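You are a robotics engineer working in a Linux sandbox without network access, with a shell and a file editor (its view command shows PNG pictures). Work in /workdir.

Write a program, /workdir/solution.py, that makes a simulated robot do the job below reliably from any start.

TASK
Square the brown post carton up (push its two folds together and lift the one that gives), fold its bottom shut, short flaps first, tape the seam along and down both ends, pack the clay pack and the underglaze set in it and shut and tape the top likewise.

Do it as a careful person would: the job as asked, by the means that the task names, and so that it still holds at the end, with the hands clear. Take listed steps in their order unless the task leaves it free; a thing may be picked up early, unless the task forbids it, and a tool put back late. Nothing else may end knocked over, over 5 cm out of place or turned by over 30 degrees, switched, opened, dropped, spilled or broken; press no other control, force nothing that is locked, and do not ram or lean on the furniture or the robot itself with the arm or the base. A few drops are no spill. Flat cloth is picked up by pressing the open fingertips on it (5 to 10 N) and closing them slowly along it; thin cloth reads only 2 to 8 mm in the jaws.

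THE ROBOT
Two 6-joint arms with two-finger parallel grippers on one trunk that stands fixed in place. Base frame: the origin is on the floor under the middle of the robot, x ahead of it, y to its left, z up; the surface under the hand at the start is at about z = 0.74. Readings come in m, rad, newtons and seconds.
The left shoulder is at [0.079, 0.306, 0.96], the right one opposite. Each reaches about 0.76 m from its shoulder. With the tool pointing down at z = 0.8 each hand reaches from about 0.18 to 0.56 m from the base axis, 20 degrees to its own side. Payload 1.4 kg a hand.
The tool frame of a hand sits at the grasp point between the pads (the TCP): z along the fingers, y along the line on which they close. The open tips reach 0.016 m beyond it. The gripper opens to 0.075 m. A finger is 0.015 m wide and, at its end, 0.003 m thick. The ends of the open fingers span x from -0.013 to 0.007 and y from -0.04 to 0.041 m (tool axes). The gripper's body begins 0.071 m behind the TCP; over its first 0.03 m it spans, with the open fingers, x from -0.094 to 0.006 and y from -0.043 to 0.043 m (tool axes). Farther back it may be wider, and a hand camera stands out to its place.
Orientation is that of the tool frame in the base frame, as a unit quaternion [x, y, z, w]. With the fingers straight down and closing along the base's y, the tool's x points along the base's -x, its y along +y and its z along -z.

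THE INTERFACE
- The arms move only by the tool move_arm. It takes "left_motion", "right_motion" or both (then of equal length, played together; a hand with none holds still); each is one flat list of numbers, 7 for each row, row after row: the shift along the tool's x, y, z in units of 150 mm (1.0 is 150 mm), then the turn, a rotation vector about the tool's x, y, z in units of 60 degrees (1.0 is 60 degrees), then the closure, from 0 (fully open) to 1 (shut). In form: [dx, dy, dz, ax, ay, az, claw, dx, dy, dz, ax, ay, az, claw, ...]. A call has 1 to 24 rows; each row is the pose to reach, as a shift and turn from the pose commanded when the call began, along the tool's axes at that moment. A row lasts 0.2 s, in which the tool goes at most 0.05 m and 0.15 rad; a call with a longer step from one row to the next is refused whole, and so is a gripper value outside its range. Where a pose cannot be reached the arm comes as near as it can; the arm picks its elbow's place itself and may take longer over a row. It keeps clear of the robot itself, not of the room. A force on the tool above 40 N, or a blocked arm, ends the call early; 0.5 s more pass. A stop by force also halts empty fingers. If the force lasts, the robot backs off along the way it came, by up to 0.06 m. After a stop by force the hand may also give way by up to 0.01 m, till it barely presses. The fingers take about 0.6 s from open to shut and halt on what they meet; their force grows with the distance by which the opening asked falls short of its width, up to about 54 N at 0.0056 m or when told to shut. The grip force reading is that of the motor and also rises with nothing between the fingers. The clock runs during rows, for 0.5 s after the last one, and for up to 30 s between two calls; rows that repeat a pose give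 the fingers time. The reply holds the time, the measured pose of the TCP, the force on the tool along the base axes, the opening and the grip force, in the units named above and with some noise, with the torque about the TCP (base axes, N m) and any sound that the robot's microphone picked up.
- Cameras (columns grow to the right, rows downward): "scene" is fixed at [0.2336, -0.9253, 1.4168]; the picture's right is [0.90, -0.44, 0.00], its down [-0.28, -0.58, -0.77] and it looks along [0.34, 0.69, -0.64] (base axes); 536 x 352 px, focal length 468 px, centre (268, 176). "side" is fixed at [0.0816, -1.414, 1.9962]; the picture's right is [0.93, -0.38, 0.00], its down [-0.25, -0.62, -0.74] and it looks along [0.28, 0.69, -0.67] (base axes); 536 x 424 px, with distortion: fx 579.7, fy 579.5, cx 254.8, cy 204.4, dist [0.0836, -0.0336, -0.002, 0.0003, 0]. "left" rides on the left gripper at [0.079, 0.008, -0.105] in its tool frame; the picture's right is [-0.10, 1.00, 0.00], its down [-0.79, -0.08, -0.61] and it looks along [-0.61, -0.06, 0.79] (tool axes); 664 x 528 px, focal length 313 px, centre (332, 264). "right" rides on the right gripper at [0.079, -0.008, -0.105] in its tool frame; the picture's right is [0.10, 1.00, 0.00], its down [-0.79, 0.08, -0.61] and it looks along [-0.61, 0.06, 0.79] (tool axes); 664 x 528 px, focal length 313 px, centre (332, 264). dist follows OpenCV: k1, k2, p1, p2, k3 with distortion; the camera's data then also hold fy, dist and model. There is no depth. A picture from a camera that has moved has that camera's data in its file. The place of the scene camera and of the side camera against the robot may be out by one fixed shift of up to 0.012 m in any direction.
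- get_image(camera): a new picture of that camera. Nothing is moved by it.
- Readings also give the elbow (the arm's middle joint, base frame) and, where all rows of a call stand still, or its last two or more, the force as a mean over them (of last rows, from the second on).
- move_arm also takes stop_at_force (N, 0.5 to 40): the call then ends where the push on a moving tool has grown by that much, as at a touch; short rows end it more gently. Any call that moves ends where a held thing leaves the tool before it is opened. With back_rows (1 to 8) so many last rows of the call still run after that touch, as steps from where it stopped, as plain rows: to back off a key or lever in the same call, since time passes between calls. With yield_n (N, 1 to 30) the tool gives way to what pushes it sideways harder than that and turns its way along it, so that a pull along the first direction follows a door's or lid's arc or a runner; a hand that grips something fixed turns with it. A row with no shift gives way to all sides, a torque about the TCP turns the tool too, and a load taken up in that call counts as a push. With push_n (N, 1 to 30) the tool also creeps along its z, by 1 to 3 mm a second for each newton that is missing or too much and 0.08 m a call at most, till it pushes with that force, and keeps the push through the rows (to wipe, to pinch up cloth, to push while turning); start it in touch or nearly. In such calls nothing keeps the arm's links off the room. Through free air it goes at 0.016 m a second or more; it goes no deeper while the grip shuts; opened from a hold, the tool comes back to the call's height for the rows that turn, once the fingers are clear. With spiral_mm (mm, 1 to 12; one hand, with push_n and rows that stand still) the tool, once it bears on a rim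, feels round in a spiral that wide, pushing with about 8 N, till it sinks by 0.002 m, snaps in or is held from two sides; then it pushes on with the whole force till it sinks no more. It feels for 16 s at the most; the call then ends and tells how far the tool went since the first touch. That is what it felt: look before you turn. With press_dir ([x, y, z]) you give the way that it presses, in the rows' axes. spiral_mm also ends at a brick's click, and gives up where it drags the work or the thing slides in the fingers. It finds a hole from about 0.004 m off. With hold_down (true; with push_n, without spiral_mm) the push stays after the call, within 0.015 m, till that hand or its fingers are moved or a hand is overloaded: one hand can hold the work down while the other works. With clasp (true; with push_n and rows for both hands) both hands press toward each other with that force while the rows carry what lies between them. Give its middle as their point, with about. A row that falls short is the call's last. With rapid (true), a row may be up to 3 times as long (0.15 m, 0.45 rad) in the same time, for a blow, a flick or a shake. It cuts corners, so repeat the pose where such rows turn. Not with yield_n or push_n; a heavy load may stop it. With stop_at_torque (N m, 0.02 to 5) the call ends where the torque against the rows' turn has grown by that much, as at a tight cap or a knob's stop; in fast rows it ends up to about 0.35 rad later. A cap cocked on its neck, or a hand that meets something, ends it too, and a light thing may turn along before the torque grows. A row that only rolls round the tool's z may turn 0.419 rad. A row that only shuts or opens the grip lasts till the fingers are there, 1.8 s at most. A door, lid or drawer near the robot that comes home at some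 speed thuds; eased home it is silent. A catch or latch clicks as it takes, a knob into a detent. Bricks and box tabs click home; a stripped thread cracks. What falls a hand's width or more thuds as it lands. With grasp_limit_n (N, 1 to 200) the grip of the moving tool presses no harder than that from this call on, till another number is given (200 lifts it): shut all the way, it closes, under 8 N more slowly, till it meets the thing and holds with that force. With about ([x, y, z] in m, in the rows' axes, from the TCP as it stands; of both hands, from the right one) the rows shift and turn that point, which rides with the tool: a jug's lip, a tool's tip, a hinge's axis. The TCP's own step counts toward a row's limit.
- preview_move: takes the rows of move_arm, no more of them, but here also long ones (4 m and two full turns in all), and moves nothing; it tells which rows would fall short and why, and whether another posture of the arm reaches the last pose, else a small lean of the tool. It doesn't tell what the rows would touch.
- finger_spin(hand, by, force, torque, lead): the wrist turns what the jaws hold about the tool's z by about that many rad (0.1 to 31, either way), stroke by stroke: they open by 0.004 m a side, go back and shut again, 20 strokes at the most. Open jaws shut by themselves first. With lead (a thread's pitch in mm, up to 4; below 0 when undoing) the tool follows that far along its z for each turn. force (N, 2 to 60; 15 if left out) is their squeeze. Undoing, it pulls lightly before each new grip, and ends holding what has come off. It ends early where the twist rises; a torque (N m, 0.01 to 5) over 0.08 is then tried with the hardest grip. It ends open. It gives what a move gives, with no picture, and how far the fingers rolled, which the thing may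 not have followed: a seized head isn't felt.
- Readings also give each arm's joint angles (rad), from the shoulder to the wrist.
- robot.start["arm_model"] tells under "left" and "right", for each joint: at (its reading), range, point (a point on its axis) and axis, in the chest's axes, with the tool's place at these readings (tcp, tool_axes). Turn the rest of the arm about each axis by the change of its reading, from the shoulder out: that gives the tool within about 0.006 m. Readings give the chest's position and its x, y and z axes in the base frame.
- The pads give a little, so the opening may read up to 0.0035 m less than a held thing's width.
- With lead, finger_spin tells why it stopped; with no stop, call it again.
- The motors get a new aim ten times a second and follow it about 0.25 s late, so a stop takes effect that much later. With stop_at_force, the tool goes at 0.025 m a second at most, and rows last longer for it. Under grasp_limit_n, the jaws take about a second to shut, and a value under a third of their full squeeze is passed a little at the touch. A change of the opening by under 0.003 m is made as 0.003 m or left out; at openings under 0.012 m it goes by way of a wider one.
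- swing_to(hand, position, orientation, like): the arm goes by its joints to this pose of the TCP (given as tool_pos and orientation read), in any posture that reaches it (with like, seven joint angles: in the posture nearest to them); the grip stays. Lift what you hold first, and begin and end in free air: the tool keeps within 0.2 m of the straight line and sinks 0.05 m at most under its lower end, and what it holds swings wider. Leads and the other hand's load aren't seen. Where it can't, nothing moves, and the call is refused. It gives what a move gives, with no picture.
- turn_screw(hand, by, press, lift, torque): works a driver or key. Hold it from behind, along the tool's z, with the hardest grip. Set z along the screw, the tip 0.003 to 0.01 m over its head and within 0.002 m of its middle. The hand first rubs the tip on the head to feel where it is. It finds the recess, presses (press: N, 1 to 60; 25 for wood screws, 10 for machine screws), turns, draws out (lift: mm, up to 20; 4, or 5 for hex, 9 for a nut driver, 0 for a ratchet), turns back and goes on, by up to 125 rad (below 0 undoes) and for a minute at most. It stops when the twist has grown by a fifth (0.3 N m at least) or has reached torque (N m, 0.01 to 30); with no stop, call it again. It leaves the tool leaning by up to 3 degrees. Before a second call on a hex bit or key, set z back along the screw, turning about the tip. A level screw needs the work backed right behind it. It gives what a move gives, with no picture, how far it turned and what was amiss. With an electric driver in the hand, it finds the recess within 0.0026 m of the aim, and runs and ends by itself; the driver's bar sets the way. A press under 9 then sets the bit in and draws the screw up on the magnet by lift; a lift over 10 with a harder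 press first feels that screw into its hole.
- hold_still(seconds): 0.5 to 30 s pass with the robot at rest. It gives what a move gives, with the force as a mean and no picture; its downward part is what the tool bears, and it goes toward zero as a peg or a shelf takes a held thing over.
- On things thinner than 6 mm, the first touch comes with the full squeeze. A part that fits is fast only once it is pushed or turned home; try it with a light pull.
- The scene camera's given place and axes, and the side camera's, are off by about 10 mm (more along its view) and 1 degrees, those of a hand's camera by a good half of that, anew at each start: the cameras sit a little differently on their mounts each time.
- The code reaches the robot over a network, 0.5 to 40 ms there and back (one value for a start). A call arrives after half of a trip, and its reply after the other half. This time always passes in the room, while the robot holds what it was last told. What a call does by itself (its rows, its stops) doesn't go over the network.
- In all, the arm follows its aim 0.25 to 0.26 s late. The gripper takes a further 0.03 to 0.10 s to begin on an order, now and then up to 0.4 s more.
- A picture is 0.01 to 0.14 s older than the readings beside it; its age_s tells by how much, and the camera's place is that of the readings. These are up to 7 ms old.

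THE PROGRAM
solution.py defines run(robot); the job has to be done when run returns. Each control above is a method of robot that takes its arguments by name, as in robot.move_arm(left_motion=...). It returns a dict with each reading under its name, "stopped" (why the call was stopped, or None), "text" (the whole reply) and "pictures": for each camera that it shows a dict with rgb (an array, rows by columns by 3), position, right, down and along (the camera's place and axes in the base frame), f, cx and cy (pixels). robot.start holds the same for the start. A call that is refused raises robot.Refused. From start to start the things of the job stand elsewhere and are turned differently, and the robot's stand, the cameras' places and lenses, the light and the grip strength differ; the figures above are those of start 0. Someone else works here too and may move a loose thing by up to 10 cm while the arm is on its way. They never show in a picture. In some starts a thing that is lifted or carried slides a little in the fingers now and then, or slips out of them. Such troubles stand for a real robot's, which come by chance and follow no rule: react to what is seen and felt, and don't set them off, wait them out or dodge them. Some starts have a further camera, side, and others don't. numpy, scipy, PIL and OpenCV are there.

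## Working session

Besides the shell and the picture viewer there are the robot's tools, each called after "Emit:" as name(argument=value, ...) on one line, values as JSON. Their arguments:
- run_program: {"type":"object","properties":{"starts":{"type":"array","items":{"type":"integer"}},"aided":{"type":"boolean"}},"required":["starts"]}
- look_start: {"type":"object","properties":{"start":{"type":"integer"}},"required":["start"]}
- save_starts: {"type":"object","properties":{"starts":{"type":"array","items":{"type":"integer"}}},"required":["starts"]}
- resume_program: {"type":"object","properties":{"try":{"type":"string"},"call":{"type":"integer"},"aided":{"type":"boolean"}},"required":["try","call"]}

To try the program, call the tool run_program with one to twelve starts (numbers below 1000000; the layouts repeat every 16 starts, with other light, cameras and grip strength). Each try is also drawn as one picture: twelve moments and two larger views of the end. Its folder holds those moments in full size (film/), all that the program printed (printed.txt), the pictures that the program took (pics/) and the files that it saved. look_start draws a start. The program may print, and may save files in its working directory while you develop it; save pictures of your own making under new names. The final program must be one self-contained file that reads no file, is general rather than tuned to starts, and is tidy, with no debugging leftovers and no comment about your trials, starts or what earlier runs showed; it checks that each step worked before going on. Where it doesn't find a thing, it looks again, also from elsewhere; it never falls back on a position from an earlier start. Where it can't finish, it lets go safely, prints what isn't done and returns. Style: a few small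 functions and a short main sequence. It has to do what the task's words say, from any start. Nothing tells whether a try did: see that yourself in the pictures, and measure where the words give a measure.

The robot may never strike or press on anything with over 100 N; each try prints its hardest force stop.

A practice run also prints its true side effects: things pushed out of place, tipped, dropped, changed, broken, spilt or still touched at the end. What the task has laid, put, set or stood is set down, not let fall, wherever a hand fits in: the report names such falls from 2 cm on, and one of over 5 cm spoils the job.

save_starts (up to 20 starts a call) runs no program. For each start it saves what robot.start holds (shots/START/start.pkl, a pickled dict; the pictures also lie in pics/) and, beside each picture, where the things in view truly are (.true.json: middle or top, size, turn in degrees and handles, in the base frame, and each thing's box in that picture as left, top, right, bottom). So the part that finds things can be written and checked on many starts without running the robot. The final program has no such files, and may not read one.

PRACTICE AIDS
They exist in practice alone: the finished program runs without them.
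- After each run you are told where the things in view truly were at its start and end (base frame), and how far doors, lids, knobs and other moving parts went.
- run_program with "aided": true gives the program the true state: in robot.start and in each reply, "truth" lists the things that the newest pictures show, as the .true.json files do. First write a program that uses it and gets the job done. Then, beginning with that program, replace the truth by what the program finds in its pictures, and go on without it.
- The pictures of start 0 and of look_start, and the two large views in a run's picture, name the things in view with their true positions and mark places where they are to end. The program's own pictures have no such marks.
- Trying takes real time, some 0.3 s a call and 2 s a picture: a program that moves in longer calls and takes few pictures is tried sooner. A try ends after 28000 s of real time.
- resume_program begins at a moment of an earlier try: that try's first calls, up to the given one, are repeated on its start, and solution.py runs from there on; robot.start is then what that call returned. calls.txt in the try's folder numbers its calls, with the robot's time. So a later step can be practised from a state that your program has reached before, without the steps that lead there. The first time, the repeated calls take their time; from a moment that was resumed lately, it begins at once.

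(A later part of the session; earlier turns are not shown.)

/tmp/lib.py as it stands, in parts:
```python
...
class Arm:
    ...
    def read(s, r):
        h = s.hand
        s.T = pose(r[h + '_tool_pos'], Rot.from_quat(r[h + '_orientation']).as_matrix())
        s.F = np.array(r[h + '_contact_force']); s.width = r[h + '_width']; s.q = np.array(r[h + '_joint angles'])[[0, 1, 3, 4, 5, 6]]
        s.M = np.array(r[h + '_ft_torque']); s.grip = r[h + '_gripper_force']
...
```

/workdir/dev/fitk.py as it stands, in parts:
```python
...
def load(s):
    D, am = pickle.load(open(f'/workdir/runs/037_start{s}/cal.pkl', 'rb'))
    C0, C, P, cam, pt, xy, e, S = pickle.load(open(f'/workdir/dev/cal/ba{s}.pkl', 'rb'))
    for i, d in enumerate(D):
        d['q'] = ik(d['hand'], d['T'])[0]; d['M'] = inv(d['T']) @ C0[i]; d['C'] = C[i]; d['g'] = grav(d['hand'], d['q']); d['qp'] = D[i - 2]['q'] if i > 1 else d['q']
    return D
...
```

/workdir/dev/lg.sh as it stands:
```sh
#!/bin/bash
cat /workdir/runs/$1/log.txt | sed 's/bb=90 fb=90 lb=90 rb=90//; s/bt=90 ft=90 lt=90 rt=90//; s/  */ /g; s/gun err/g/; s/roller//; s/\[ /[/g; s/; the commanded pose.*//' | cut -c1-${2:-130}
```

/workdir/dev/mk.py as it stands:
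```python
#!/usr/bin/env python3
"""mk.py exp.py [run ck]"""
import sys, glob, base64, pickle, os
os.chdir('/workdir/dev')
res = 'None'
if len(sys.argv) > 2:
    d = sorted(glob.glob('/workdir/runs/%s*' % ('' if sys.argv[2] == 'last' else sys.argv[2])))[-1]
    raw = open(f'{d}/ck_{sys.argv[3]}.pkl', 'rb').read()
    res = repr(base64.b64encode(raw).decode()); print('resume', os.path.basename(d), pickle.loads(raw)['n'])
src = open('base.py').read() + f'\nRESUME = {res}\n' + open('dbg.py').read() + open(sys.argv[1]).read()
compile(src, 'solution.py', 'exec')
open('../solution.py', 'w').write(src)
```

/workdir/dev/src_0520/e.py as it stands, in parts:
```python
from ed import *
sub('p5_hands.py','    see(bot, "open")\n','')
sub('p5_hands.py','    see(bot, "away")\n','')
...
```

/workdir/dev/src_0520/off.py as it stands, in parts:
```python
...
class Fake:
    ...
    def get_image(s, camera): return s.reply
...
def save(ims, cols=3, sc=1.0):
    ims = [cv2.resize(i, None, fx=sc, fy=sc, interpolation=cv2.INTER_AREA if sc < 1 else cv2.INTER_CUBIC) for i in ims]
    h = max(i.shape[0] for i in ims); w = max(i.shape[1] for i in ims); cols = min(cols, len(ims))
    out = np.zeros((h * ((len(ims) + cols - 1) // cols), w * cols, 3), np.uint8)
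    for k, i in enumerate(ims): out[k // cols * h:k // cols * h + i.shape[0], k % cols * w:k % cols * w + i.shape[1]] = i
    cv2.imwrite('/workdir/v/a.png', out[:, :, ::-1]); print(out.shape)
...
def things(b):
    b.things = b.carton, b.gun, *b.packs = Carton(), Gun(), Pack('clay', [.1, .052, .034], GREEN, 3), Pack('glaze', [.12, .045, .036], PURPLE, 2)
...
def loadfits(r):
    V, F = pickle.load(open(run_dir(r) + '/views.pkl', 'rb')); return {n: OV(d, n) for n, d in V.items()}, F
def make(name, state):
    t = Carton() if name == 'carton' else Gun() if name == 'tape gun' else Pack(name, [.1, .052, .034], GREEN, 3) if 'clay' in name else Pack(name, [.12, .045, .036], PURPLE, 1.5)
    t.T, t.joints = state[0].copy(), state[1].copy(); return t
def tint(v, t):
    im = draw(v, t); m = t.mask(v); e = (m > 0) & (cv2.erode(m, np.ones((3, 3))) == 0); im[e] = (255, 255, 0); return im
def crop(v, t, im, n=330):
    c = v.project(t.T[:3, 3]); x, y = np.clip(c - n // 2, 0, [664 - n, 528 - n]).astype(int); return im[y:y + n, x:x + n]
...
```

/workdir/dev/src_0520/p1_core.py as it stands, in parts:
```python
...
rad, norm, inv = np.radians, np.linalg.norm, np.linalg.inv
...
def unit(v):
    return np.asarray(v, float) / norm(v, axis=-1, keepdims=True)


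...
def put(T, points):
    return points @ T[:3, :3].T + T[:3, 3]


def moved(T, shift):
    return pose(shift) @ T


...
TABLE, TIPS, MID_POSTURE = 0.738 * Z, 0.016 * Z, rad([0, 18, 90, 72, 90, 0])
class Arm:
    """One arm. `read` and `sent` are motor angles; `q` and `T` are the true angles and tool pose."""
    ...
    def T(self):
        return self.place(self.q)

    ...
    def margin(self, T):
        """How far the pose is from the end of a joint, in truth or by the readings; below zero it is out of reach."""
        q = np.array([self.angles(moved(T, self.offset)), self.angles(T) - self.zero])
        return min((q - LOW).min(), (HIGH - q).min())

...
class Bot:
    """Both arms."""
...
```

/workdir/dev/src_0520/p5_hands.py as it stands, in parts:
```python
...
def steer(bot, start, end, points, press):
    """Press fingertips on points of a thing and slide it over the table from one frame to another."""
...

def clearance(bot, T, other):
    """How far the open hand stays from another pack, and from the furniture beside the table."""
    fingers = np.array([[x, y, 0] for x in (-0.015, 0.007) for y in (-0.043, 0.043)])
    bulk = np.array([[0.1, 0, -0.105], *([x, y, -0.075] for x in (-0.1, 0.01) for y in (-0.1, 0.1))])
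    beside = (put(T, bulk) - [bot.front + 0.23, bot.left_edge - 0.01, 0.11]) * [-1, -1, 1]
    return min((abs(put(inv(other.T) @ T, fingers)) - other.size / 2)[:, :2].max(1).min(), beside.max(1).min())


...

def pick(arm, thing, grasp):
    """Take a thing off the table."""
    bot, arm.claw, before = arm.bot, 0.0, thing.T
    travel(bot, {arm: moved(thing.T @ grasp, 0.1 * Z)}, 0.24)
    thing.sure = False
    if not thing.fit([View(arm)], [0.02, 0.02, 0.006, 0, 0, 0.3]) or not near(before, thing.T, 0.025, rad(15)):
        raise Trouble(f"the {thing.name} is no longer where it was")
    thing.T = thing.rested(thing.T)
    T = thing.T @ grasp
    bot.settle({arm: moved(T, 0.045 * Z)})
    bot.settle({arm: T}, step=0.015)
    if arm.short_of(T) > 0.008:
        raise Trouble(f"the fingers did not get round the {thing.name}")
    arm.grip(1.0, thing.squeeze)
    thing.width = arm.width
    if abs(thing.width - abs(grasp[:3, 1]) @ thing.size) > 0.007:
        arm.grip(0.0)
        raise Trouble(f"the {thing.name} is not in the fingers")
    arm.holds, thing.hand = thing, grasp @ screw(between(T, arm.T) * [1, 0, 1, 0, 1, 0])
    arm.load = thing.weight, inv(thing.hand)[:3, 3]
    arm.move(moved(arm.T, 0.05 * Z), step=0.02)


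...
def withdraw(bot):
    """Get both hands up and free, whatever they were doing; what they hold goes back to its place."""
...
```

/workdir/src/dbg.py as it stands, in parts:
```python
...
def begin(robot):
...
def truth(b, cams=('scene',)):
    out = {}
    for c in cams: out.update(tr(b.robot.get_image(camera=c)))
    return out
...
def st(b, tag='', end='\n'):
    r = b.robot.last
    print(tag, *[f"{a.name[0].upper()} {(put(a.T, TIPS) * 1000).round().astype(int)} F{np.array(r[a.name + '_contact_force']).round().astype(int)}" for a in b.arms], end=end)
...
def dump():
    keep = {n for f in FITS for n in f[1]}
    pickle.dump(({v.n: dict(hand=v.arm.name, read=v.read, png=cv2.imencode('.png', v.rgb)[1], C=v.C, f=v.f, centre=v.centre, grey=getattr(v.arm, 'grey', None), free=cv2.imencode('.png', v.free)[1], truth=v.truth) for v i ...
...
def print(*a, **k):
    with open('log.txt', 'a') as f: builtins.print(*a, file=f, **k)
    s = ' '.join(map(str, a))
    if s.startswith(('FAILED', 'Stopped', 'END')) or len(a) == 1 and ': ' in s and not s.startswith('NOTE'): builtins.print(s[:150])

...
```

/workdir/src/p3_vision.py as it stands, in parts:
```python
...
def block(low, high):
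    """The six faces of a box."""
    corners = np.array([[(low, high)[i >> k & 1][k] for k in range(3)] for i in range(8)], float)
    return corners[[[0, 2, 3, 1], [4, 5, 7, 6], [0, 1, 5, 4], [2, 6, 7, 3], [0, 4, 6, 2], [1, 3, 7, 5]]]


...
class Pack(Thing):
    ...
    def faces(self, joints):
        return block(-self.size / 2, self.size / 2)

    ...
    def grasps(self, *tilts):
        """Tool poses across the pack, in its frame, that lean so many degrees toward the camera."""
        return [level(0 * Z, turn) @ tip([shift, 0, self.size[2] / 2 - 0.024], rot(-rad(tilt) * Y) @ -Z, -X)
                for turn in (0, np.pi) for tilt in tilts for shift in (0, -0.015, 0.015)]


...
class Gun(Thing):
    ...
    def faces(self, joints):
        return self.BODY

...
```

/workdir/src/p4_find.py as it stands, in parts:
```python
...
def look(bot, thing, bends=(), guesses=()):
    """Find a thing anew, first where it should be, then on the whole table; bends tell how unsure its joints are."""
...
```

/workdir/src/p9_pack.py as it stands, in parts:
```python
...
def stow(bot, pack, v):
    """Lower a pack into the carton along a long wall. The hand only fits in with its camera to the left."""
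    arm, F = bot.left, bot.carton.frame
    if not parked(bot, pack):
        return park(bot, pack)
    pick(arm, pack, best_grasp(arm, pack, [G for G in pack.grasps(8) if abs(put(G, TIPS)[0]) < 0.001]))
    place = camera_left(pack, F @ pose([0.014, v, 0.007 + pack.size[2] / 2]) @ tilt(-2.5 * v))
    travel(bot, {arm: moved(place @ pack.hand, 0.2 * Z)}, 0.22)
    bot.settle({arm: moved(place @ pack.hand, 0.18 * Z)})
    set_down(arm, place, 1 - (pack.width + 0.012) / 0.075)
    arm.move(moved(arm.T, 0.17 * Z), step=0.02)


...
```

```bash
cd /workdir; cat src/dbg.py; ls runs/098_start32/*.png runs/098_start32/film
```

```text
# ======== dev layer
import sys, os, pickle, base64, time, zlib
np.set_printoptions(precision=4, suppress=True, linewidth=200)
class Proxy:
    def __init__(s, robot, n): s._r, s.n, s.start, s.Refused, s.t, s.last = robot, n, robot.start, robot.Refused, 0, robot.start
    def __getattr__(s, k):
        f = getattr(s._r, k)
        def g(*a, **kw):
            s.n += 1
            r = f(*a, **kw); s.t = r.get('time', s.t); s.seen = r
            if k != 'get_image': s.last = r
            for l in r.get('text', '').split('\n'):
                if k != 'get_image' and 'heard: rip' not in l and not l.startswith(('time', 'stops so', 'left_', 'right_', 'chest', 'left joints', 'right joints')): print('NOTE', s.n, l[:200])
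            return r
        return g
def begin(robot):
    if RESUME is None: return Bot(Proxy(robot, 0))
    d = pickle.loads(zlib.decompress(base64.b64decode(RESUME))); b = Bot.__new__(Bot); b.robot = Proxy(robot, d['n']); b.heard_snap = False; b.__dict__.update(d['bot'])
    b.arms = b.left, b.right = Arm.__new__(Arm), Arm.__new__(Arm); b.things = []
    for c, v in d['things']:
        t = globals()[c]; t = t.__new__(t); t.__dict__.update(v); t.views = []; t.__dict__.setdefault('home', t.T); b.things.append(t)
    b.carton, b.gun, *b.packs = b.things
    for a, s in zip(b.arms, d['arms']): a.__dict__.update(s); a.bot = b; a.shoulder = np.array([0.06, -0.3 * a.side, 0.96]); a.__dict__.setdefault('offset', (a.chain(MID_POSTURE)[0] - a.chain(MID_POSTURE + a.zero)[0])[:3, 3]); a.holds = None if s['holds'] is None else b.things[s['holds']]
    return b
def ck(b, name):
    b.things = [b.carton, b.gun, *b.packs]
    plain = {k: v for k, v in b.__dict__.items() if k not in ('robot', 'arms', 'left', 'right', 'things', 'carton', 'gun', 'packs')}
    arms = [dict({k: v for k, v in a.__dict__.items() if k != 'bot'}, holds=None if a.holds is None else b.things.index(a.holds)) for a in b.arms]
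    if os.path.exists(f'ck_{name}.pkl'): name += f'_{b.robot.n}'
    open(f'ck_{name}.pkl', 'wb').write(zlib.compress(pickle.dumps(dict(n=b.robot.n, bot=plain, things=[(type(t).__name__, {k: v for k, v in t.__dict__.items() if k != 'views'}) for t in b.things], arms=arms))))
    print('CK', name, b.robot.n, 't', round(b.robot.t))
def tr(r): return {t['name'].replace('brown post carton ', ''): t for t in r.get('truth', [])}
def truth(b, cams=('scene',)):
    out = {}
    for c in cams: out.update(tr(b.robot.get_image(camera=c)))
    return out
def show(t, tag=''):
    s = str(tag) + ' '
    for n, v in sorted(t.items(), key=lambda k: k[0].split()[::-1]):
        if 'now' in v and ('flap' in n and abs(v['now']) > 3 or n == 'left wall'): s += ''.join(w[0] for w in n.split())[:2] + '=%.0f ' % v['now']
    for n in ('brown post carton',):
        if n in t: v = t[n]; s += f"| {v['centre']} y{v['yaw']:.0f} t{v['tilt']} "
    g = t.get('red tape gun')
    print(s, *([g['centre'], g['yaw'], g.get('tilt')] if g and GUNLOG else []))
GUNLOG = False
def st(b, tag='', end='\n'):
    r = b.robot.last
    print(tag, *[f"{a.name[0].upper()} {(put(a.T, TIPS) * 1000).round().astype(int)} F{np.array(r[a.name + '_contact_force']).round().astype(int)}" for a in b.arms], end=end)
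_reach = Arm.reach
LEAN = {}
def _logreach(s, T):
    q = _reach(s, T)
    if s.margin(T) < 0:
        d = between(T @ pose(TIPS), s.place(q) @ pose(TIPS)); k = (s.name, getattr(s.bot.robot, 'n', 0))
        LEAN[k] = max(LEAN.get(k, (0,)), (round(float(np.degrees(norm(d[3:]))), 1), round(float(norm(d[:3]) * 1000), 1), T[:3, 3].round(2).tolist(), np.degrees(s.angles(T)).round().tolist()))
    return q
Arm.reach = _logreach
_send = Bot.send
def _logsend(s, orders, **kw):
    for k, v in LEAN.items():
        if v[0] > float(os.environ.get("LEANMIN", 8)) and v[2][2] < 0.2 or v[1] > 4: print('LEAN', k, v)
    LEAN.clear(); return _send(s, orders, **kw)
Bot.send = _logsend
_short = Arm.short_of
def _logshort(s, T):
    d = _short(s, T)
    if d > 0.006 and sys._getframe(1).f_code.co_name != 'settle': print('SHORT', s.name, s.bot.robot.n, ((put(T, TIPS) - put(s.T, TIPS)) * 1000).round(), 'F', np.round(s.bot.robot.last[s.name + '_contact_force']), np.degrees(s.q).round(), np.degrees(s.sent - s.order(s.q)).round(1))
    return d
Arm.short_of = _logshort
def dumpviews(views, name, extra=None):
    pickle.dump(([dict(hand=v.arm.name, read=v.read, png=cv2.imencode('.png', v.rgb)[1], C=v.C, f=v.f, centre=v.centre) for v in views], extra), open(name + '.pkl', 'wb'))
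VIEWS = []
_vinit = View.__init__
def _loginit(s, arm):
    _vinit(s, arm); s.truth = tr(getattr(arm.bot.robot, 'seen', {})); TRUTH.update(s.truth); s.n = getattr(arm.bot.robot, 'n', 0); VIEWS.append(s)
View.__init__ = _loginit
TRUTH = {}
NAMES = {'carton': 'brown post carton', 'tape gun': 'red tape gun'}
_fit = Thing.fit
FITS = []; QUIET = False; SEARCH = False
_find = find
def find(thing, views, *a, **k):
    global QUIET
    QUIET = True; n = len(FITS)
    try: _find(thing, views, *a, **k)
    finally: QUIET = False; del FITS[n + (len(views) < 20):]
    t = {}
    for v in views: t.update(v.truth)
    g = t.get(NAMES.get(thing.name, thing.name), {})
    print('found', len(views), thing.name, (thing.T[:3, 3] * 1000).round(), 'y', np.degrees(heading(thing.T)).round(), 'up', thing.T[2, :3].round(2), 'true', g.get('centre'), g.get('yaw'), g.get('tilt'))
def _f(s, views, *a, **k):
    before = (s.T.copy(), s.joints.copy()); r = _fit(s, views, *a, **k); t = {}
    for v in views: t.update(v.truth)
    g = t.get(NAMES.get(s.name, s.name), {}); p = put(s.T, -0.0765 * Z) if s.name == 'carton' else s.T[:3, 3]
    if QUIET: FITS.append((s.name, [v.n for v in views], before, (s.T, s.joints), a, t))
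    elif r or not SEARCH:
        print(f"fit {views[-1].n} {s.name[:6]} {int(r)} f{s.filled:.2f} s{s.sharp:.2f} {(s.T[:3, 3] * 1000).round().astype(int)} y{np.degrees(heading(s.T)):.0f}", *(['err', ((p + 0.74 * Z - g['centre']) * 1000).round().astype(int), 'y', g['yaw']] if g else []), np.degrees(s.joints).round().astype(int) if len(s.joints) else '')
        if s.name == 'carton': show(t, '    true')
        FITS.append((s.name, [v.n for v in views], before, (s.T, s.joints), a, t))
    return r
Thing.fit = _f
def dump():
    keep = {n for f in FITS for n in f[1]}
    pickle.dump(({v.n: dict(hand=v.arm.name, read=v.read, png=cv2.imencode('.png', v.rgb)[1], C=v.C, f=v.f, centre=v.centre, grey=getattr(v.arm, 'grey', None), free=cv2.imencode('.png', v.free)[1], truth=v.truth) for v in VIEWS if v.n in keep or hasattr(v, 'keep')}, FITS), open('views.pkl', 'wb'))
def steps(b, *fs):
    try:
        for f in fs:
            f(b); ck(b, f.__name__ + '2' * int(f in (shut_flaps, tape_seam) and b.carton.T[2, 1] > 0))
    except Trouble as e: print('FAILED', f.__name__, e)
    finally: dump()
def see(b, tag='', cams=('scene',)): st(b, tag, ' '); t = truth(b, cams); show(t); return t
DEV = False
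def rep(b, tag=''):
    g = b.gun; P = b.right.T @ inv(g.hand); t = truth(b) if '-0.008' in tag else {}; r = b.robot.last; c = t.get('red tape gun', {}).get('centre')
    print(tag, 'roller', (put(inv(b.carton.lid) @ P, g.ROLLER) * 1000).round().astype(int), 'F', np.round(r['right_contact_force']), 'L', (put(b.left.T, TIPS) * 1000).round().astype(int), np.round(r['left_contact_force']).astype(int), 'gun err', ((P[:3, 3] + 0.74 * Z - c) * 1000).round() if c else None, end=' '); show(t)
import builtins
def print(*a, **k):
    with open('log.txt', 'a') as f: builtins.print(*a, file=f, **k)
    s = ' '.join(map(str, a))
    if s.startswith(('FAILED', 'Stopped', 'END')) or len(a) == 1 and ': ' in s and not s.startswith('NOTE'): builtins.print(s[:150])

def _hook(name, after=None):
    f = globals()[name]
    def g(*a, **k):
        b = a[0] if isinstance(a[0], Bot) else a[0].bot
        print('>', name, b.robot.n); r = f(*a, **k)
        if after: after(b, r)
        return r
    globals()[name] = g
for _n in 'park lift_fold lift_by_flap clasp_over fold_short fold_long shift_gun stow steer'.split(): _hook(_n)
_hook('hold_seam', lambda b, r: st(b, 'held')); _hook('pinch', lambda b, r: st(b, f'pinch {b.right.width}'))
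_hook('tape_half', lambda b, r: ck(b, f'strip{int(b.carton.top_up)}'))
def _ins(b, r): VIEWS[-1].keep = 1; print('inside', r)
_hook('inside', _ins)
_move = Bot.move
def _logmove(s, ways, forces=None, step=0.04):
    _move(s, ways, forces, step)
    if sys._getframe(1).f_code.co_name == 'roll':
        print('  roller', (put(inv(s.carton.lid) @ s.right.T @ inv(s.gun.hand), Gun.ROLLER) * 1000).round().astype(int), np.round(s.robot.last['right_contact_force']).astype(int), (put(s.left.T, TIPS) * 1000).round().astype(int))
Bot.move = _logmove
runs/098_start32/film.png

runs/098_start32/film:
00_0s.png
01_39s.png
02_101s.png
03_147s.png
04_206s.png
05_286s.png
06_354s.png
07_512s.png
08_704s.png
09_870s.png
10_1019s.png
11_1157s.png
```

```bash
cd /workdir/src; python3 - <<'E'
from off import *
V,F=loadfits('098_start32')
ims=[]
for n in (101,121,148,175,194,563):
    f=[f for f in F if n in f[1]]
    v=V[n]; t=make(f[0][0],f[0][3])
    ims.append(crop(v,t,tint(v,t),400))
save(ims,3,1.0)
E
```

```text
(800, 1200, 3)
```

View /workdir/v/a.png

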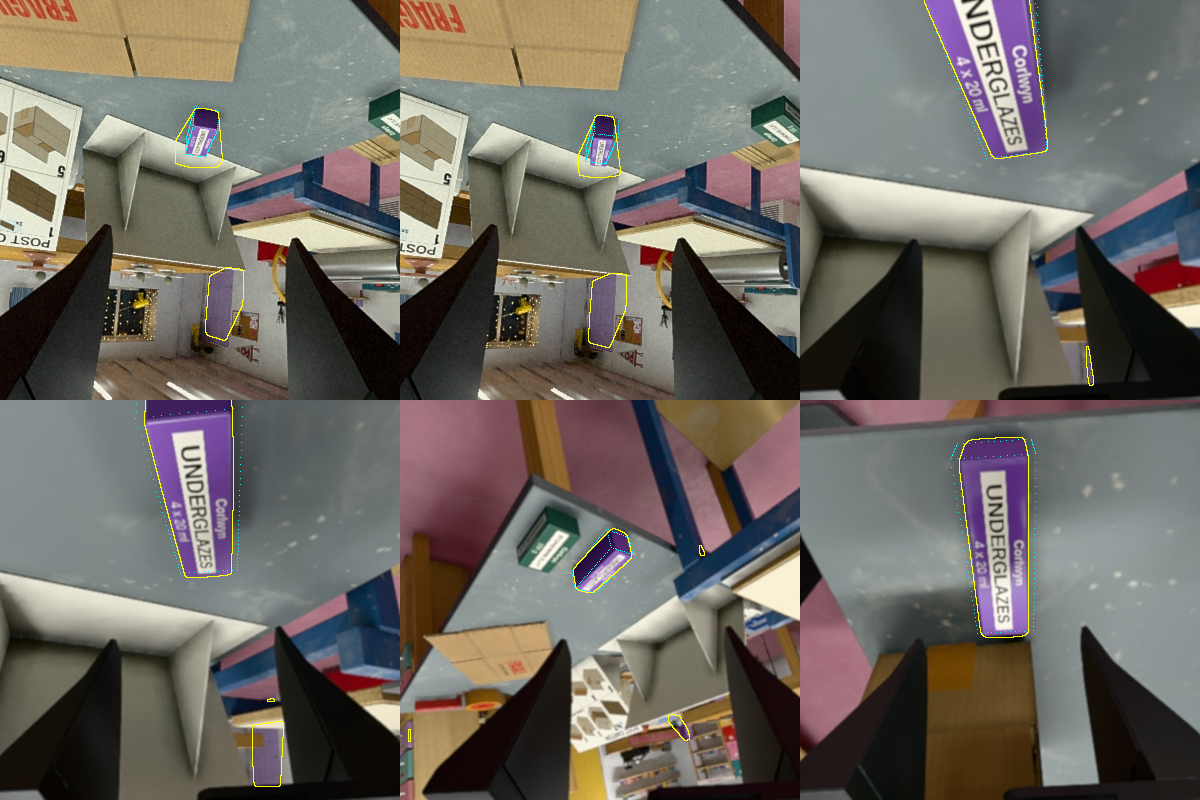

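```bash
cd /workdir; ls shots; python3 - <<'E'
import json,glob
for s in range(16):
    d={}
    for f in glob.glob(f'/workdir/shots/{s}/pics/*.true.json'):
        j=json.load(open(f))
        L=j if isinstance(j,list) else j.get('things',j)
        for t in L: d[t['name']]=t
    print(s,[(n[:6],d[n].get('centre'),d[n].get('size'),round(d[n].get('yaw'))) for n in d if 'glaze' in n or 'clay' in n])
E
cat runs/098_start32/printed.txt | cut -c1-200 | tail -30
```

```text
0
1
10
11
12
13
14
15
2
3
4
5
6
7
8
9
0 [('clay p', [0.518, 0.013, 0.757], [0.1, 0.052, 0.034], 63), ('underg', [0.677, -0.013, 0.758], [0.12, 0.045, 0.036], 25)]
1 [('clay p', [0.678, 0.081, 0.757], [0.1, 0.052, 0.034], 160), ('underg', [0.514, 0.229, 0.758], [0.12, 0.045, 0.036], -112)]
2 [('clay p', [0.457, -0.005, 0.757], [0.1, 0.052, 0.034], 34), ('underg', [0.485, 0.131, 0.758], [0.12, 0.045, 0.036], -155)]
3 [('clay p', [0.399, 0.032, 0.757], [0.1, 0.052, 0.034], 96), ('underg', [0.585, 0.172, 0.758], [0.12, 0.045, 0.036], 21)]
4 [('clay p', [0.441, 0.291, 0.757], [0.1, 0.052, 0.034], -136), ('underg', [0.432, 0.163, 0.758], [0.12, 0.045, 0.036], 16)]
5 [('clay p', [0.401, 0.082, 0.757], [0.1, 0.052, 0.034], 168), ('underg', [0.43, 0.246, 0.758], [0.12, 0.045, 0.036], 173)]
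6 [('clay p', [0.5, 0.28, 0.757], [0.1, 0.052, 0.034], -119), ('underg', [0.577, 0.129, 0.758], [0.12, 0.045, 0.036], 162)]
7 [('clay p', [0.42, 0.115, 0.757], [0.1, 0.052, 0.034], 57), ('underg', [0.615, 0.062, 0.758], [0.12, 0.045, 0.036], 113)]
8 [('clay p', [0.524, 0.088, 0.757], [0.1, 0.052, 0.034], -119), ('underg', [0.494, -0.014, 0.758], [0.12, 0.045, 0.036], 177)]
9 [('clay p', [0.453, 0.053, 0.757], [0.1, 0.052, 0.034], -46), ('underg', [0.576, 0.015, 0.758], [0.12, 0.045, 0.036], 119)]
10 [('clay p', [0.43, 0.115, 0.757], [0.1, 0.052, 0.034], 165), ('underg', [0.553, 0.243, 0.758], [0.12, 0.045, 0.036], 86)]
11 [('clay p', [0.418, -0.023, 0.757], [0.1, 0.052, 0.034], -97), ('underg', [0.531, 0.0, 0.758], [0.12, 0.045, 0.036], -34)]
12 [('clay p', [0.56, 0.15, 0.757], [0.1, 0.052, 0.034], -116), ('underg', [0.531, 0.261, 0.758], [0.12, 0.045, 0.036], -173)]
13 [('clay p', [0.42, 0.187, 0.757], [0.1, 0.052, 0.034], 137), ('underg', [0.554, 0.132, 0.758], [0.12, 0.045, 0.036], -10)]
14 [('clay p', [0.425, 0.108, 0.757], [0.1, 0.052, 0.034], -178), ('underg', [0.613, 0.065, 0.758], [0.12, 0.045, 0.036], -118)]
15 [('clay p', [0.538, 0.24, 0.757], [0.1, 0.052, 0.034], 9), ('underg', [0.505, 0.097, 0.758], [0.12, 0.045, 0.036], 74)]
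moving the underglaze set aside: stopped in row 6 (left hand): the force on the tool passed its limit at 40 N (the readings are from after the stop); 
moving the underglaze set aside: the underglaze set is not in the fingers
packing the underglaze set: the underglaze set is not in the fingers
packing the underglaze set: the fingers did not get round the underglaze set
packing the underglaze set: the fingers did not get round the underglaze set
packing the underglaze set: the underglaze set is not in the fingers
FAILED fill packing the underglaze set did not work
END 700 1156
```

View /workdir/runs/098_start32/film.png

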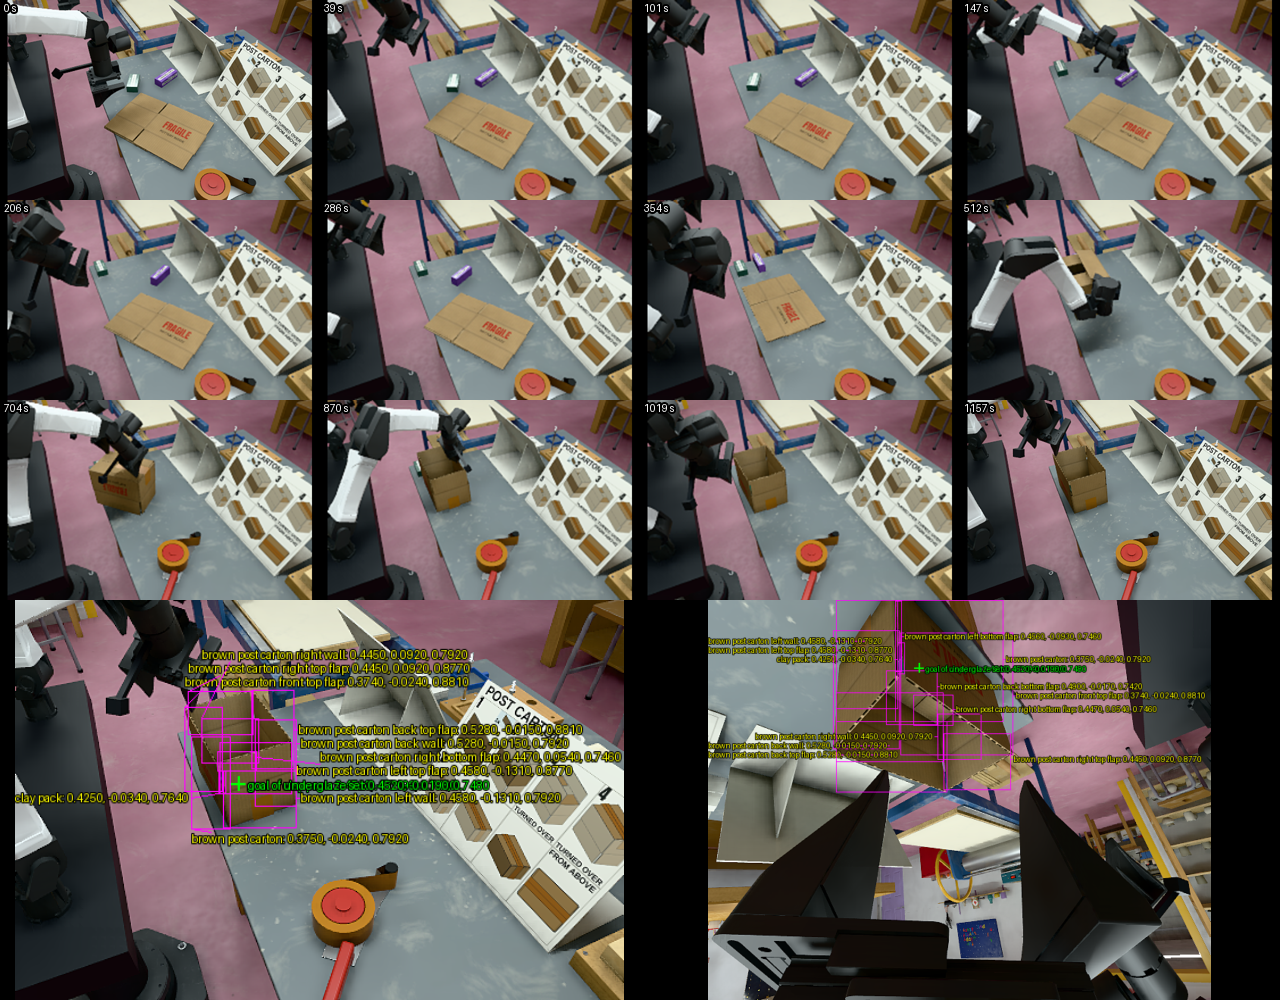

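```bash
cd /workdir/src; cat p7_fold.py; cat x3.py; cat mk.py
```

```text
# ---------------------------------------------------------------- turning over and folding

def work_spot(bot, y):
    return level([max(0.45, bot.front + 0.1), y + min(bot.left_edge - 0.305, 0), 0], -np.pi / 2)


def tilt(angle):
    """The turn about u that tips a thing away from the robot."""
    return pose(0 * Z, rot(-angle * X))


def lying(carton):
    return abs(carton.T[2, 2]) > 0.5


def pinch(arm, grasp):
    """Take a flap between the fingers."""
    arm.claw = 0.0
    travel(arm.bot, {arm: grasp @ pose(-0.06 * Z)}, 0.3)
    arm.bot.settle({arm: grasp}, step=0.015)
    arm.grip(1.0)
    if not 0.0005 < arm.width < 0.007:
        arm.grip(0.0)
        raise Trouble("the flap is not in the fingers")


def lift_by_flap(bot, spot):
    """Pinch a long flap and take the carton to a spot, where it stands with that flap up."""
    arm, carton = bot.right, bot.carton
    upright = inv(carton.frame) @ carton.T
    first, last, rest = rad(18), rad(77), np.pi / 2
    if not lying(carton):
        upright, first = tilt(-rest) @ upright, last
    upright[:3, 3] = 0

    def place(frame, angle):
        return carton.rested(frame @ tilt(angle) @ upright)

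    def hand(T, bend=0):
        return T @ inv(upright) @ pose([0.01, -0.1, 0.0765]) @ tilt(bend) @ tip(0 * Z, [-0.57, 0.82, 0], X)

    landed = place(spot, rest)
    pinch(arm, hand(carton.T, first - rest * (first == last)))
    way = [moved(hand(place(blend(carton.frame, spot, part), first + part * (last - first))), 0.01 * Z)
           for part in np.linspace(0, 1, 9)]
    carton.T = landed
    arm.move(*way, step=0.012)
    bot.settle({arm: hand(landed, last - rest)}, step=0.006)
    arm.grip(0.5)
    arm.move(arm.T @ pose(-0.06 * Z), step=0.015)


def clasp_over(bot):
    """Clasp the standing carton by its end walls, off its middle, and lift it till it tips away and lies down."""
    carton, spot = bot.carton, moved(work_spot(bot, -0.02), 0.06 * X)
    start, upright = carton.frame @ pose(-0.043 * Y), pose(0 * Z, (inv(carton.frame) @ carton.T)[:3, :3])

    def hands(part, up, gap=0.113):
        return {arm: blend(start, spot, part) @ tip([arm.side * gap, 0, up], [-arm.side, 0.3, -0.3], -Z) for arm in bot.arms}

    def clasp(*points, step):
        bot.move({arm: [hands(*p)[arm] for p in points] for arm in bot.arms},
                 {arm: -7 * arm.side * blend(start, spot, points[-1][0])[:3, 0] for arm in bot.arms}, step)

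    bot.left.claw = bot.right.claw = 1.0
    travel(bot, hands(0, 0.117, 0.16), 0.26)
    bot.settle(hands(0, 0.117, 0.122), step=0.015)
    clasp((0, 0.117), step=0.005)
    carton.T = carton.rested(spot @ tilt(np.pi / 2) @ upright)
    clasp((0.15, 0.15), (0.4, 0.175), (0.6, 0.18), step=0.008)
    clasp((0.8, 0.155), (1, 0.118), step=0.008)
    bot.move({arm: [T] for arm, T in hands(1, 0.118, 0.125).items()}, step=0.004)
    bot.move({arm: [hands(1, up, 0.17)[arm] for up in (0.118, 0.26)] for arm in bot.arms}, step=0.02)


def stand_up(bot, spot, top_up):
    """Stand the carton on a spot, with its top or its bottom up."""
    carton, before = bot.carton, bot.carton.T

    def right_way_up():
        return not lying(carton) and carton.top_up == top_up

    def turn():
        nonlocal before
        before = carton.T
        if lying(carton) or right_way_up():
            lift_by_flap(bot, spot)
        else:
            clasp_over(bot)

    until(bot, lambda: right_way_up() and near(carton.frame, spot, 0.03, rad(8)), turn,
          lambda: look(bot, carton, [0.05], [carton.T, before]), "standing the carton up", 7)


def fold_short(bot):
    """Fold both short flaps in, and press them far into the carton so that they stay."""
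    F = bot.carton.lid

    def hands(*points):
        return {arm: [F @ tip([arm.side * (0.11 - inward), 0, up], [-arm.side * np.cos(pitch), 0, -np.sin(pitch)], -Z)
                      for inward, up, pitch in points] for arm in bot.arms}

    arc = [(0.06 * np.sin(a) - 0.008 * np.cos(a), 0.003 + 0.06 * np.cos(a) + 0.008 * np.sin(a), rad(38) + 0.2 * a)
           for a in rad(np.arange(-30, 91, 15))]
    plunge = (0.04, -0.045, rad(68)), (0.035, -0.068, rad(68))
    bot.left.claw = bot.right.claw = 0.2
    travel(bot, {arm: T for arm, (T,) in hands((-0.06, 0.06, rad(35))).items()}, F[2, 3] + 0.12)
    bot.move(hands(*arc), step=0.012)
    bot.move(hands(*plunge), step=0.012)
    bot.wait(20)
    bot.move(hands(plunge[0], (0.04, 0.04, rad(68)), (-0.03, 0.13, rad(50))), step=0.02)
    bot.carton.joints[bot.carton.upper[1::2]] = rad(88)


def fold_long(bot):
    """Bend the far long flap in by a pinch; while that hand holds the carton, push the near one in."""
    left, right, carton = bot.left, bot.right, bot.carton
    F, push, brace = moved(work_spot(bot, -0.02), carton.lid[2, 3] * Z), 3 * X, -8 * Z
    start = carton.joints[carton.long_flaps[1]]

    def holder(part):
        hinge = blend(carton.lid, F, min(1, 2 * part)) @ pose([0, 0.0755, 0.002]) @ tilt(-start - part * (rad(78) - start))
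        return hinge @ tip([0.082, 0, 0.04], [-0.9, 0, -0.42], Z)

    def pusher(angle, gap=0):
        out = 0.078 - 0.057 * np.sin(angle) + (0.005 + gap) * np.cos(angle)
        return F @ tip([0, -out, 0.007 + 0.057 * np.cos(angle) + gap * np.sin(angle)], [0.7, 0.38, -0.75], -Z)

    pinch(right, holder(0))
    right.move(holder(0.25), holder(0.5), force=-2 * Z, step=0.01)
    right.move(holder(0.75), holder(1), force=brace, step=0.01)
    left.claw = 1.0
    travel(bot, {left: pusher(0, 0.025)}, F[2, 3] + 0.13)
    for angle in rad(np.minimum(np.arange(0, 111, 10), 94)):
        bot.move({left: [pusher(angle)], right: [holder(1)]}, {left: push, right: brace - push * [1, 1, 0]}, step=0.012)
        push, brace = push + 0.7 * left.spring(pusher(angle)), brace + 0.3 * right.spring(holder(1)) * [1, 1, 0]
        push *= min(1, 13 / norm(push))
    bot.wait(15)
    left.move(pusher(rad(60)), pusher(rad(30), 0.01), moved(pusher(rad(30), 0.02), 0.08 * Z), step=0.012)
    right.move(holder(0.6), step=0.01)
    right.grip(0.6)
    right.move(right.T @ pose(-0.06 * Z), step=0.015)
    lift_off(bot, [right])
    carton.T = F @ inv(carton.lid) @ carton.T
    carton.joints[carton.long_flaps] = rad(46)


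def bends(flaps):
    """How unsure the carton's joints are when these flaps have been moved."""
    spread = np.r_[0.05, np.zeros(8)]
    spread[flaps] = 0.4
    return spread


def shut_flaps(bot):
    carton = bot.carton
    short, long = carton.upper[1::2], carton.long_flaps
    until(bot, lambda: carton.joints[short].min() > rad(70), lambda: fold_short(bot),
          lambda: look(bot, carton, bends(short)), "folding the short flaps")
    until(bot, lambda: carton.joints[long].min() > rad(36), lambda: fold_long(bot),
          lambda: look(bot, carton, bends(long)), "folding the long flaps")
def run(robot):
    b = begin(robot); steps(b, turn_over)
#!/usr/bin/env python3
"""mk.py [exp.py [run ck]]: no argument builds the final program"""
import zlib, sys, glob, base64, pickle, os
os.chdir('/workdir/src')
src = ''.join(open(f).read() for f in sorted(glob.glob('p[0-9]_*.py')))
if len(sys.argv) > 1:
    res = 'None'
    if len(sys.argv) > 2:
        d = '/workdir/runs/' + sys.argv[2]
        raw = open(f'{d}/ck_{sys.argv[3]}.pkl', 'rb').read()
        res = repr(base64.b64encode(raw).decode()); print('resume', os.path.basename(d), pickle.loads(zlib.decompress(raw))['n'])
    src += f'\nRESUME = {res}\n' + open('dbg.py').read() + open(sys.argv[1]).read()
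compile(src, 'solution.py', 'exec')
open('../solution.py', 'w').write(src)
```

```bash
cd /workdir/src; cat > x3.py <<'E'
_grip = Arm.grip
def _g(s, claw, limit=200):
    _grip(s, claw, limit); st(s.bot, f'grip {claw:.2f} w {s.width:.4f} q {np.degrees(s.q).round()}')
    if claw == 1: s.bot.robot.get_image(camera='scene'); s.bot.robot.get_image(camera='left'); print('pic', s.bot.robot.n)
Arm.grip = _g
def run(robot):
    b = begin(robot); p = b.packs[1]; print(p.size, p.T, b.front, b.left_edge)
    look(b, p)
    try: stow(b, p, 0.032)
    except Trouble as e: print('FAILED', e)
    dump()
E
python3 mk.py x3.py 098_start32 turn_over
```

```text
resume 098_start32 522
```

Emit:
resume_program(try="098_start32", call=522, aided=true)

```text
start 32: the program ran to its end; ended at 924 s after 32 calls; force stops 1, the hardest at 40 N; side effects: none; picture: runs/099_start32/film.png
truly, at the start (base frame, m): brown post carton middle [0.484, -0.213, 0.742], turned -57.0 degrees; clay pack middle [0.518, 0.013, 0.757], turned 63.0 degrees; brown post carton inside top [0.446, -0.237, 0.818], turned -57.0 degrees; underglaze set middle [0.677, -0.013, 0.758], turned 25.0 degrees; brown post carton left bottom flap middle [0.394, -0.23, 0.748], turned to 0.0 degrees (shut 90.0, open 0.0); brown post carton front bottom flap middle [0.409, -0.261, 0.742], turned to 0.0 degrees (shut 90.0, open 0.0); brown post carton left wall middle [0.465, -0.183, 0.748], turned to 2.0 degrees (shut 90.0, open 0.0); brown post carton back bottom flap middle [0.491, -0.387, 0.751], turned to 0.0 degrees (shut 90.0, open 0.0); brown post carton left top flap middle [0.536, -0.137, 0.748], turned to 0.0 degrees (shut 90.0, open 0.0); brown post carton front top flap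 middle [0.558, -0.164, 0.742], turned to 0.0 degrees (shut 90.0, open 0.0); brown post carton right bottom flap middle [0.514, -0.414, 0.744], turned to -0.0 degrees (shut 90.0, open 0.0); brown post carton back wall middle [0.566, -0.339, 0.751], turned to 178.0 degrees (shut 90.0, open 0.0); brown post carton back top flap middle [0.64, -0.29, 0.751], turned to 0.0 degrees (shut 90.0, open 0.0)
truly, at the end (base frame, m): brown post carton middle [0.38, -0.023, 0.792], turned 93.0 degrees; clay pack middle [0.403, 0.2, 0.757], turned -90.0 degrees; brown post carton inside top [0.456, -0.018, 0.748], turned 93.0 degrees; underglaze set middle [0.491, -0.032, 0.77], turned -87.0 degrees; brown post carton back top flap middle [0.533, -0.014, 0.881], turned to 0.3 degrees (shut 90.0, open 0.0); brown post carton front top flap middle [0.38, -0.023, 0.881], turned to 1.2 degrees (shut 90.0, open 0.0); brown post carton left top flap middle [0.462, -0.13, 0.877], turned to 0.0 degrees (shut 90.0, open 0.0); brown post carton right top flap middle [0.45, 0.094, 0.877], turned to -1.4 degrees (shut 90.0, open 0.0); brown post carton back wall middle [0.533, -0.014, 0.792], turned to 90.0 degrees (shut 90.0, open 0.0); brown post carton left wall middle [0.462, -0.13, 0.792], turned to 90.0 degrees (shut 90.0, open 0.0); brown post carton right wall middle [0.45, 0.093, 0.792], turned to 90.0 degrees (shut 90.0, open 0.0); brown post carton back bottom flap middle [0.495, -0.017, 0.742], turned to 90.1 degrees (shut 90.0, open 0.0); brown post carton left bottom flap middle [0.46, -0.092, 0.746], turned to 89.9 degrees (shut 90.0, open 0.0); brown post carton front bottom flap middle [0.418, -0.021, 0.742], turned to 90.2 degrees (shut 90.0, open 0.0); brown post carton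 right bottom flap middle [0.452, 0.055, 0.746], turned to 89.9 degrees (shut 90.0, open 0.0); red tape gun middle [0.483, -0.479, 0.769], turned 48.0 degrees
truly, parts that move: brown post carton left bottom flap turns from 90 (shut) to 0 (open) degrees: 0 at the start, 0 to 141.7 on the way, 89.9 at the end; brown post carton front bottom flap turns from 90 (shut) to 0 (open) degrees: 0 at the start, -0.1 to 90.3 on the way, 90.2 at the end; brown post carton left wall turns from 90 (shut) to 0 (open) degrees: 2 at the start, 2 to 133.8 on the way, 90 at the end; brown post carton back bottom flap turns from 90 (shut) to 0 (open) degrees: 0 at the start, -10 to 90.3 on the way, 90.1 at the end; brown post carton left top flap turns from 90 (shut) to 0 (open) degrees: 0 at the start, 0 to 0 on the way, 0 at the end; brown post carton front top flap turns from 90 (shut) to 0 (open) degrees: 0 at the start, -3.2 to 7.2 on the way, 1.2 at the end; brown post carton right bottom flap turns from 90 (shut) to 0 (open) degrees: -0 at the start, -0 to 146.8 on the way, 89.9 at the end; brown post carton back wall turns from 90 (shut) to 0 (open) degrees: 178 at the start, 46.2 to 178 on the way, 90 at the end
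```

```bash
cd /workdir; dev/lg.sh 099_start32 200; python3 - <<'E'
import re
s=open('/workdir/runs/098_start32/log.txt').read()
E
ls runs/099_start32/pics | tail -20
```

```text
[0.12 0.036 0.045] [[0.0631 0.998 0. 0.5046]
 [-0.998 0.0631 0. 0.2015]
 [0. 0. 1. 0.0225]
 [0. 0. 0. 1. ]] 0.3540000000000002 0.264000000000001
fit 524 underg 1 f0.92 s0.65 [502 202 22] y-88 err [1 0 0] y -90.0 
> stow 524
fit 528 underg 1 f0.99 s0.84 [501 203 23] y-90 err [0 1 1] y -90.0 
grip 1.00 w 0.0359 q [14. 53. 75. 50. 82. -76.] L [504 203 23] F[2 -1 0] R [278 -272 311] F[0 0 1]
pic 539
grip 0.36 w 0.0477 q [39. 72. 36. 61. 87. -48.] L [488 -30 28] F[0 0 -1] R [277 -272 310] F[0 -1 0]
573_right.json
573_right.png
575_left.json
575_left.png
579_left.json
579_left.png
589_scene.json
589_scene.png
590_left.json
590_left.png
```

```bash
cd /workdir/src; grep -c "^found [1-9] \|^found 1[0-9] " ../runs/098_*/log.txt; python3 - <<'E'
import re
s=open('p5_hands.py').read()
old=s[s.index('def clearance('):s.index('def pick(')]
new='''def gap(points, T, corners):
    """How far points stay from the box round some corners, which are given in the frame T."""
    points, corners = put(inv(T), points), corners.reshape(-1, 3)
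    return np.maximum(corners.min(0) - points, points - corners.max(0)).max(1).min()


def clearance(bot, pack, T):
    """How far the open hand stays from the other pack, the carton and the furniture beside the table."""
    other, carton = next(p for p in bot.packs if p is not pack), bot.carton
    fingers = put(T, np.array([[x, y, 0] for x in (-0.015, 0.007) for y in (-0.043, 0.043)]))
    bulk = put(T, np.array([[0.1, 0, -0.105], *([x, y, -0.075] for x in (-0.1, 0.01) for y in (-0.1, 0, 0.1))]))
    return min(gap(fingers, other.T, block(-other.size / 2, other.size / 2 + Z)),
               gap(bulk, carton.T, carton.faces(carton.joints)),
               gap(bulk, np.eye(4), block([bot.front + 0.23, bot.left_edge - 0.01, 0], [2, 2, 0.11])))


def best_grasp(arm, pack, grasps):
    """The grasp that is in reach, upright and clear of other things."""
    return max(grasps, key=lambda G: min(arm.margin(pack.T @ G), 0.05) * 4 - 0.3 * (1 + G[2, 2])
               - abs(put(G, TIPS)[0]) + 15 * min(clearance(arm.bot, pack, pack.T @ G), 0.008))


'''
s=s.replace(old,new); open('p5_hands.py','w').write(s)
s=open('p9_pack.py').read()
s=s.replace('''    pick(arm, pack, best_grasp(arm, pack, [G for G in pack.grasps(8) if abs(put(G, TIPS)[0]) < 0.001]))
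''','''    pick(arm, pack, max(pack.grasps(8), key=lambda G: (pack.T @ G)[1, 0] - abs(put(G, TIPS)[0])))
''')
open('p9_pack.py','w').write(s)
E
cat > x3.py <<'E'
_mv = Bot.move
def _m(s, ways, forces=None, step=0.04):
    _mv(s, ways, forces, step)
    if sys._getframe(1).f_code.co_name in ('steer', 'touch_down'):
        t = truth(s).get('underglaze set', {}); a = s.left; T = ways[a][-1]
        print(' ', (put(T, TIPS) * 1000).round(), (put(a.T, TIPS) * 1000).round(), np.round(s.robot.last['left_contact_force']), 'pitch', np.degrees(np.arcsin(-a.T[2, 2])).round(), t.get('centre'), t.get('yaw'), t.get('tilt'))
Bot.move = _m
LEAN = {}; os.environ['LEANMIN'] = '90'
def run(robot):
    b = begin(robot); p = b.packs[1]
    arm = b.left
    for press in 4.5, 7:
        nearer = 0.11 * unit((arm.base[:3, 3] - p.T[:3, 3]) * [1, 1, 0])
        try: steer(b, p.T, moved(p.T, nearer), {arm: p.size * Z / 2 - 0.06 * nearer @ p.T[:3, :3]}, press)
        except Trouble as e: print('FAILED', e); withdraw(b)
        look(b, p)
    dump()
E
python3 mk.py x3.py 098_start32 get_bearings
```

```text
../runs/098_start32/log.txt:7
../runs/098_start33/log.txt:1
../runs/098_start36/log.txt:1
../runs/098_start38/log.txt:0
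../runs/098_start39/log.txt:0
../runs/098_start40/log.txt:0
resume 098_start32 36
```

Emit:
resume_program(try="098_start32", call=36, aided=true)

```text
start 32: the program ran to its end; ended at 114 s after 50 calls; force stops 1, the hardest at 40 N; side effects: none; picture: runs/100_start32/film.png
truly, at the start (base frame, m): brown post carton middle [0.484, -0.213, 0.742], turned -57.0 degrees; clay pack middle [0.518, 0.013, 0.757], turned 63.0 degrees; brown post carton inside top [0.446, -0.237, 0.818], turned -57.0 degrees; underglaze set middle [0.677, -0.013, 0.758], turned 25.0 degrees; brown post carton left bottom flap middle [0.394, -0.23, 0.748], turned to 0.0 degrees (shut 90.0, open 0.0); brown post carton front bottom flap middle [0.409, -0.261, 0.742], turned to 0.0 degrees (shut 90.0, open 0.0); brown post carton left wall middle [0.465, -0.183, 0.748], turned to 2.0 degrees (shut 90.0, open 0.0); brown post carton back bottom flap middle [0.491, -0.387, 0.751], turned to 0.0 degrees (shut 90.0, open 0.0); brown post carton left top flap middle [0.536, -0.137, 0.748], turned to 0.0 degrees (shut 90.0, open 0.0); brown post carton front top flap middle [0.558, -0.164, 0.742], turned to 0.0 degrees (shut 90.0, open 0.0); brown post carton right bottom flap middle [0.514, -0.414, 0.744], turned to -0.0 degrees (shut 90.0, open 0.0); brown post carton back wall middle [0.566, -0.339, 0.751], turned to 178.0 degrees (shut 90.0, open 0.0); brown post carton back top flap middle [0.64, -0.29, 0.751], turned to 0.0 degrees (shut 90.0, open 0.0)
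truly, at the end (base frame, m): brown post carton middle [0.484, -0.213, 0.742], turned -57.0 degrees; clay pack middle [0.51, 0.015, 0.757], turned 70.0 degrees; brown post carton inside top [0.446, -0.237, 0.818], turned -57.0 degrees; underglaze set middle [0.659, 0.014, 0.762], turned 33.0 degrees; brown post carton left bottom flap middle [0.394, -0.23, 0.748], turned to 0.0 degrees (shut 90.0, open 0.0); brown post carton front bottom flap middle [0.409, -0.261, 0.742], turned to 0.0 degrees (shut 90.0, open 0.0); brown post carton left wall middle [0.465, -0.183, 0.748], turned to 2.0 degrees (shut 90.0, open 0.0); brown post carton back bottom flap middle [0.491, -0.387, 0.751], turned to 0.0 degrees (shut 90.0, open 0.0); brown post carton right bottom flap middle [0.514, -0.414, 0.744], turned to -0.0 degrees (shut 90.0, open 0.0); brown post carton left top flap middle [0.536, -0.137, 0.748], turned to 0.0 degrees (shut 90.0, open 0.0); brown post carton back wall middle [0.566, -0.339, 0.751], turned to 178.0 degrees (shut 90.0, open 0.0); brown post carton front top flap middle [0.558, -0.164, 0.742], turned to 0.0 degrees (shut 90.0, open 0.0)
truly, parts that move: brown post carton left bottom flap turns from 90 (shut) to 0 (open) degrees: 0 at the start, 0 to 0 on the way, 0 at the end; brown post carton front bottom flap turns from 90 (shut) to 0 (open) degrees: 0 at the start, 0 to 0 on the way, 0 at the end; brown post carton left wall turns from 90 (shut) to 0 (open) degrees: 2 at the start, 2 to 2 on the way, 2 at the end; brown post carton back bottom flap turns from 90 (shut) to 0 (open) degrees: 0 at the start, 0 to 0 on the way, 0 at the end; brown post carton left top flap turns from 90 (shut) to 0 (open) degrees: 0 at the start, 0 to 0 on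 the way, 0 at the end; brown post carton front top flap turns from 90 (shut) to 0 (open) degrees: 0 at the start, 0 to 0 on the way, 0 at the end; brown post carton right bottom flap turns from 90 (shut) to 0 (open) degrees: -0 at the start, -0 to -0 on the way, -0 at the end; brown post carton back wall turns from 90 (shut) to 0 (open) degrees: 178 at the start, 178 to 178 on the way, 178 at the end
FAILED stopped in row 5 (left hand): the force on the tool passed its limit at 40 N (the readings are from after the stop); the commanded pose is now
```

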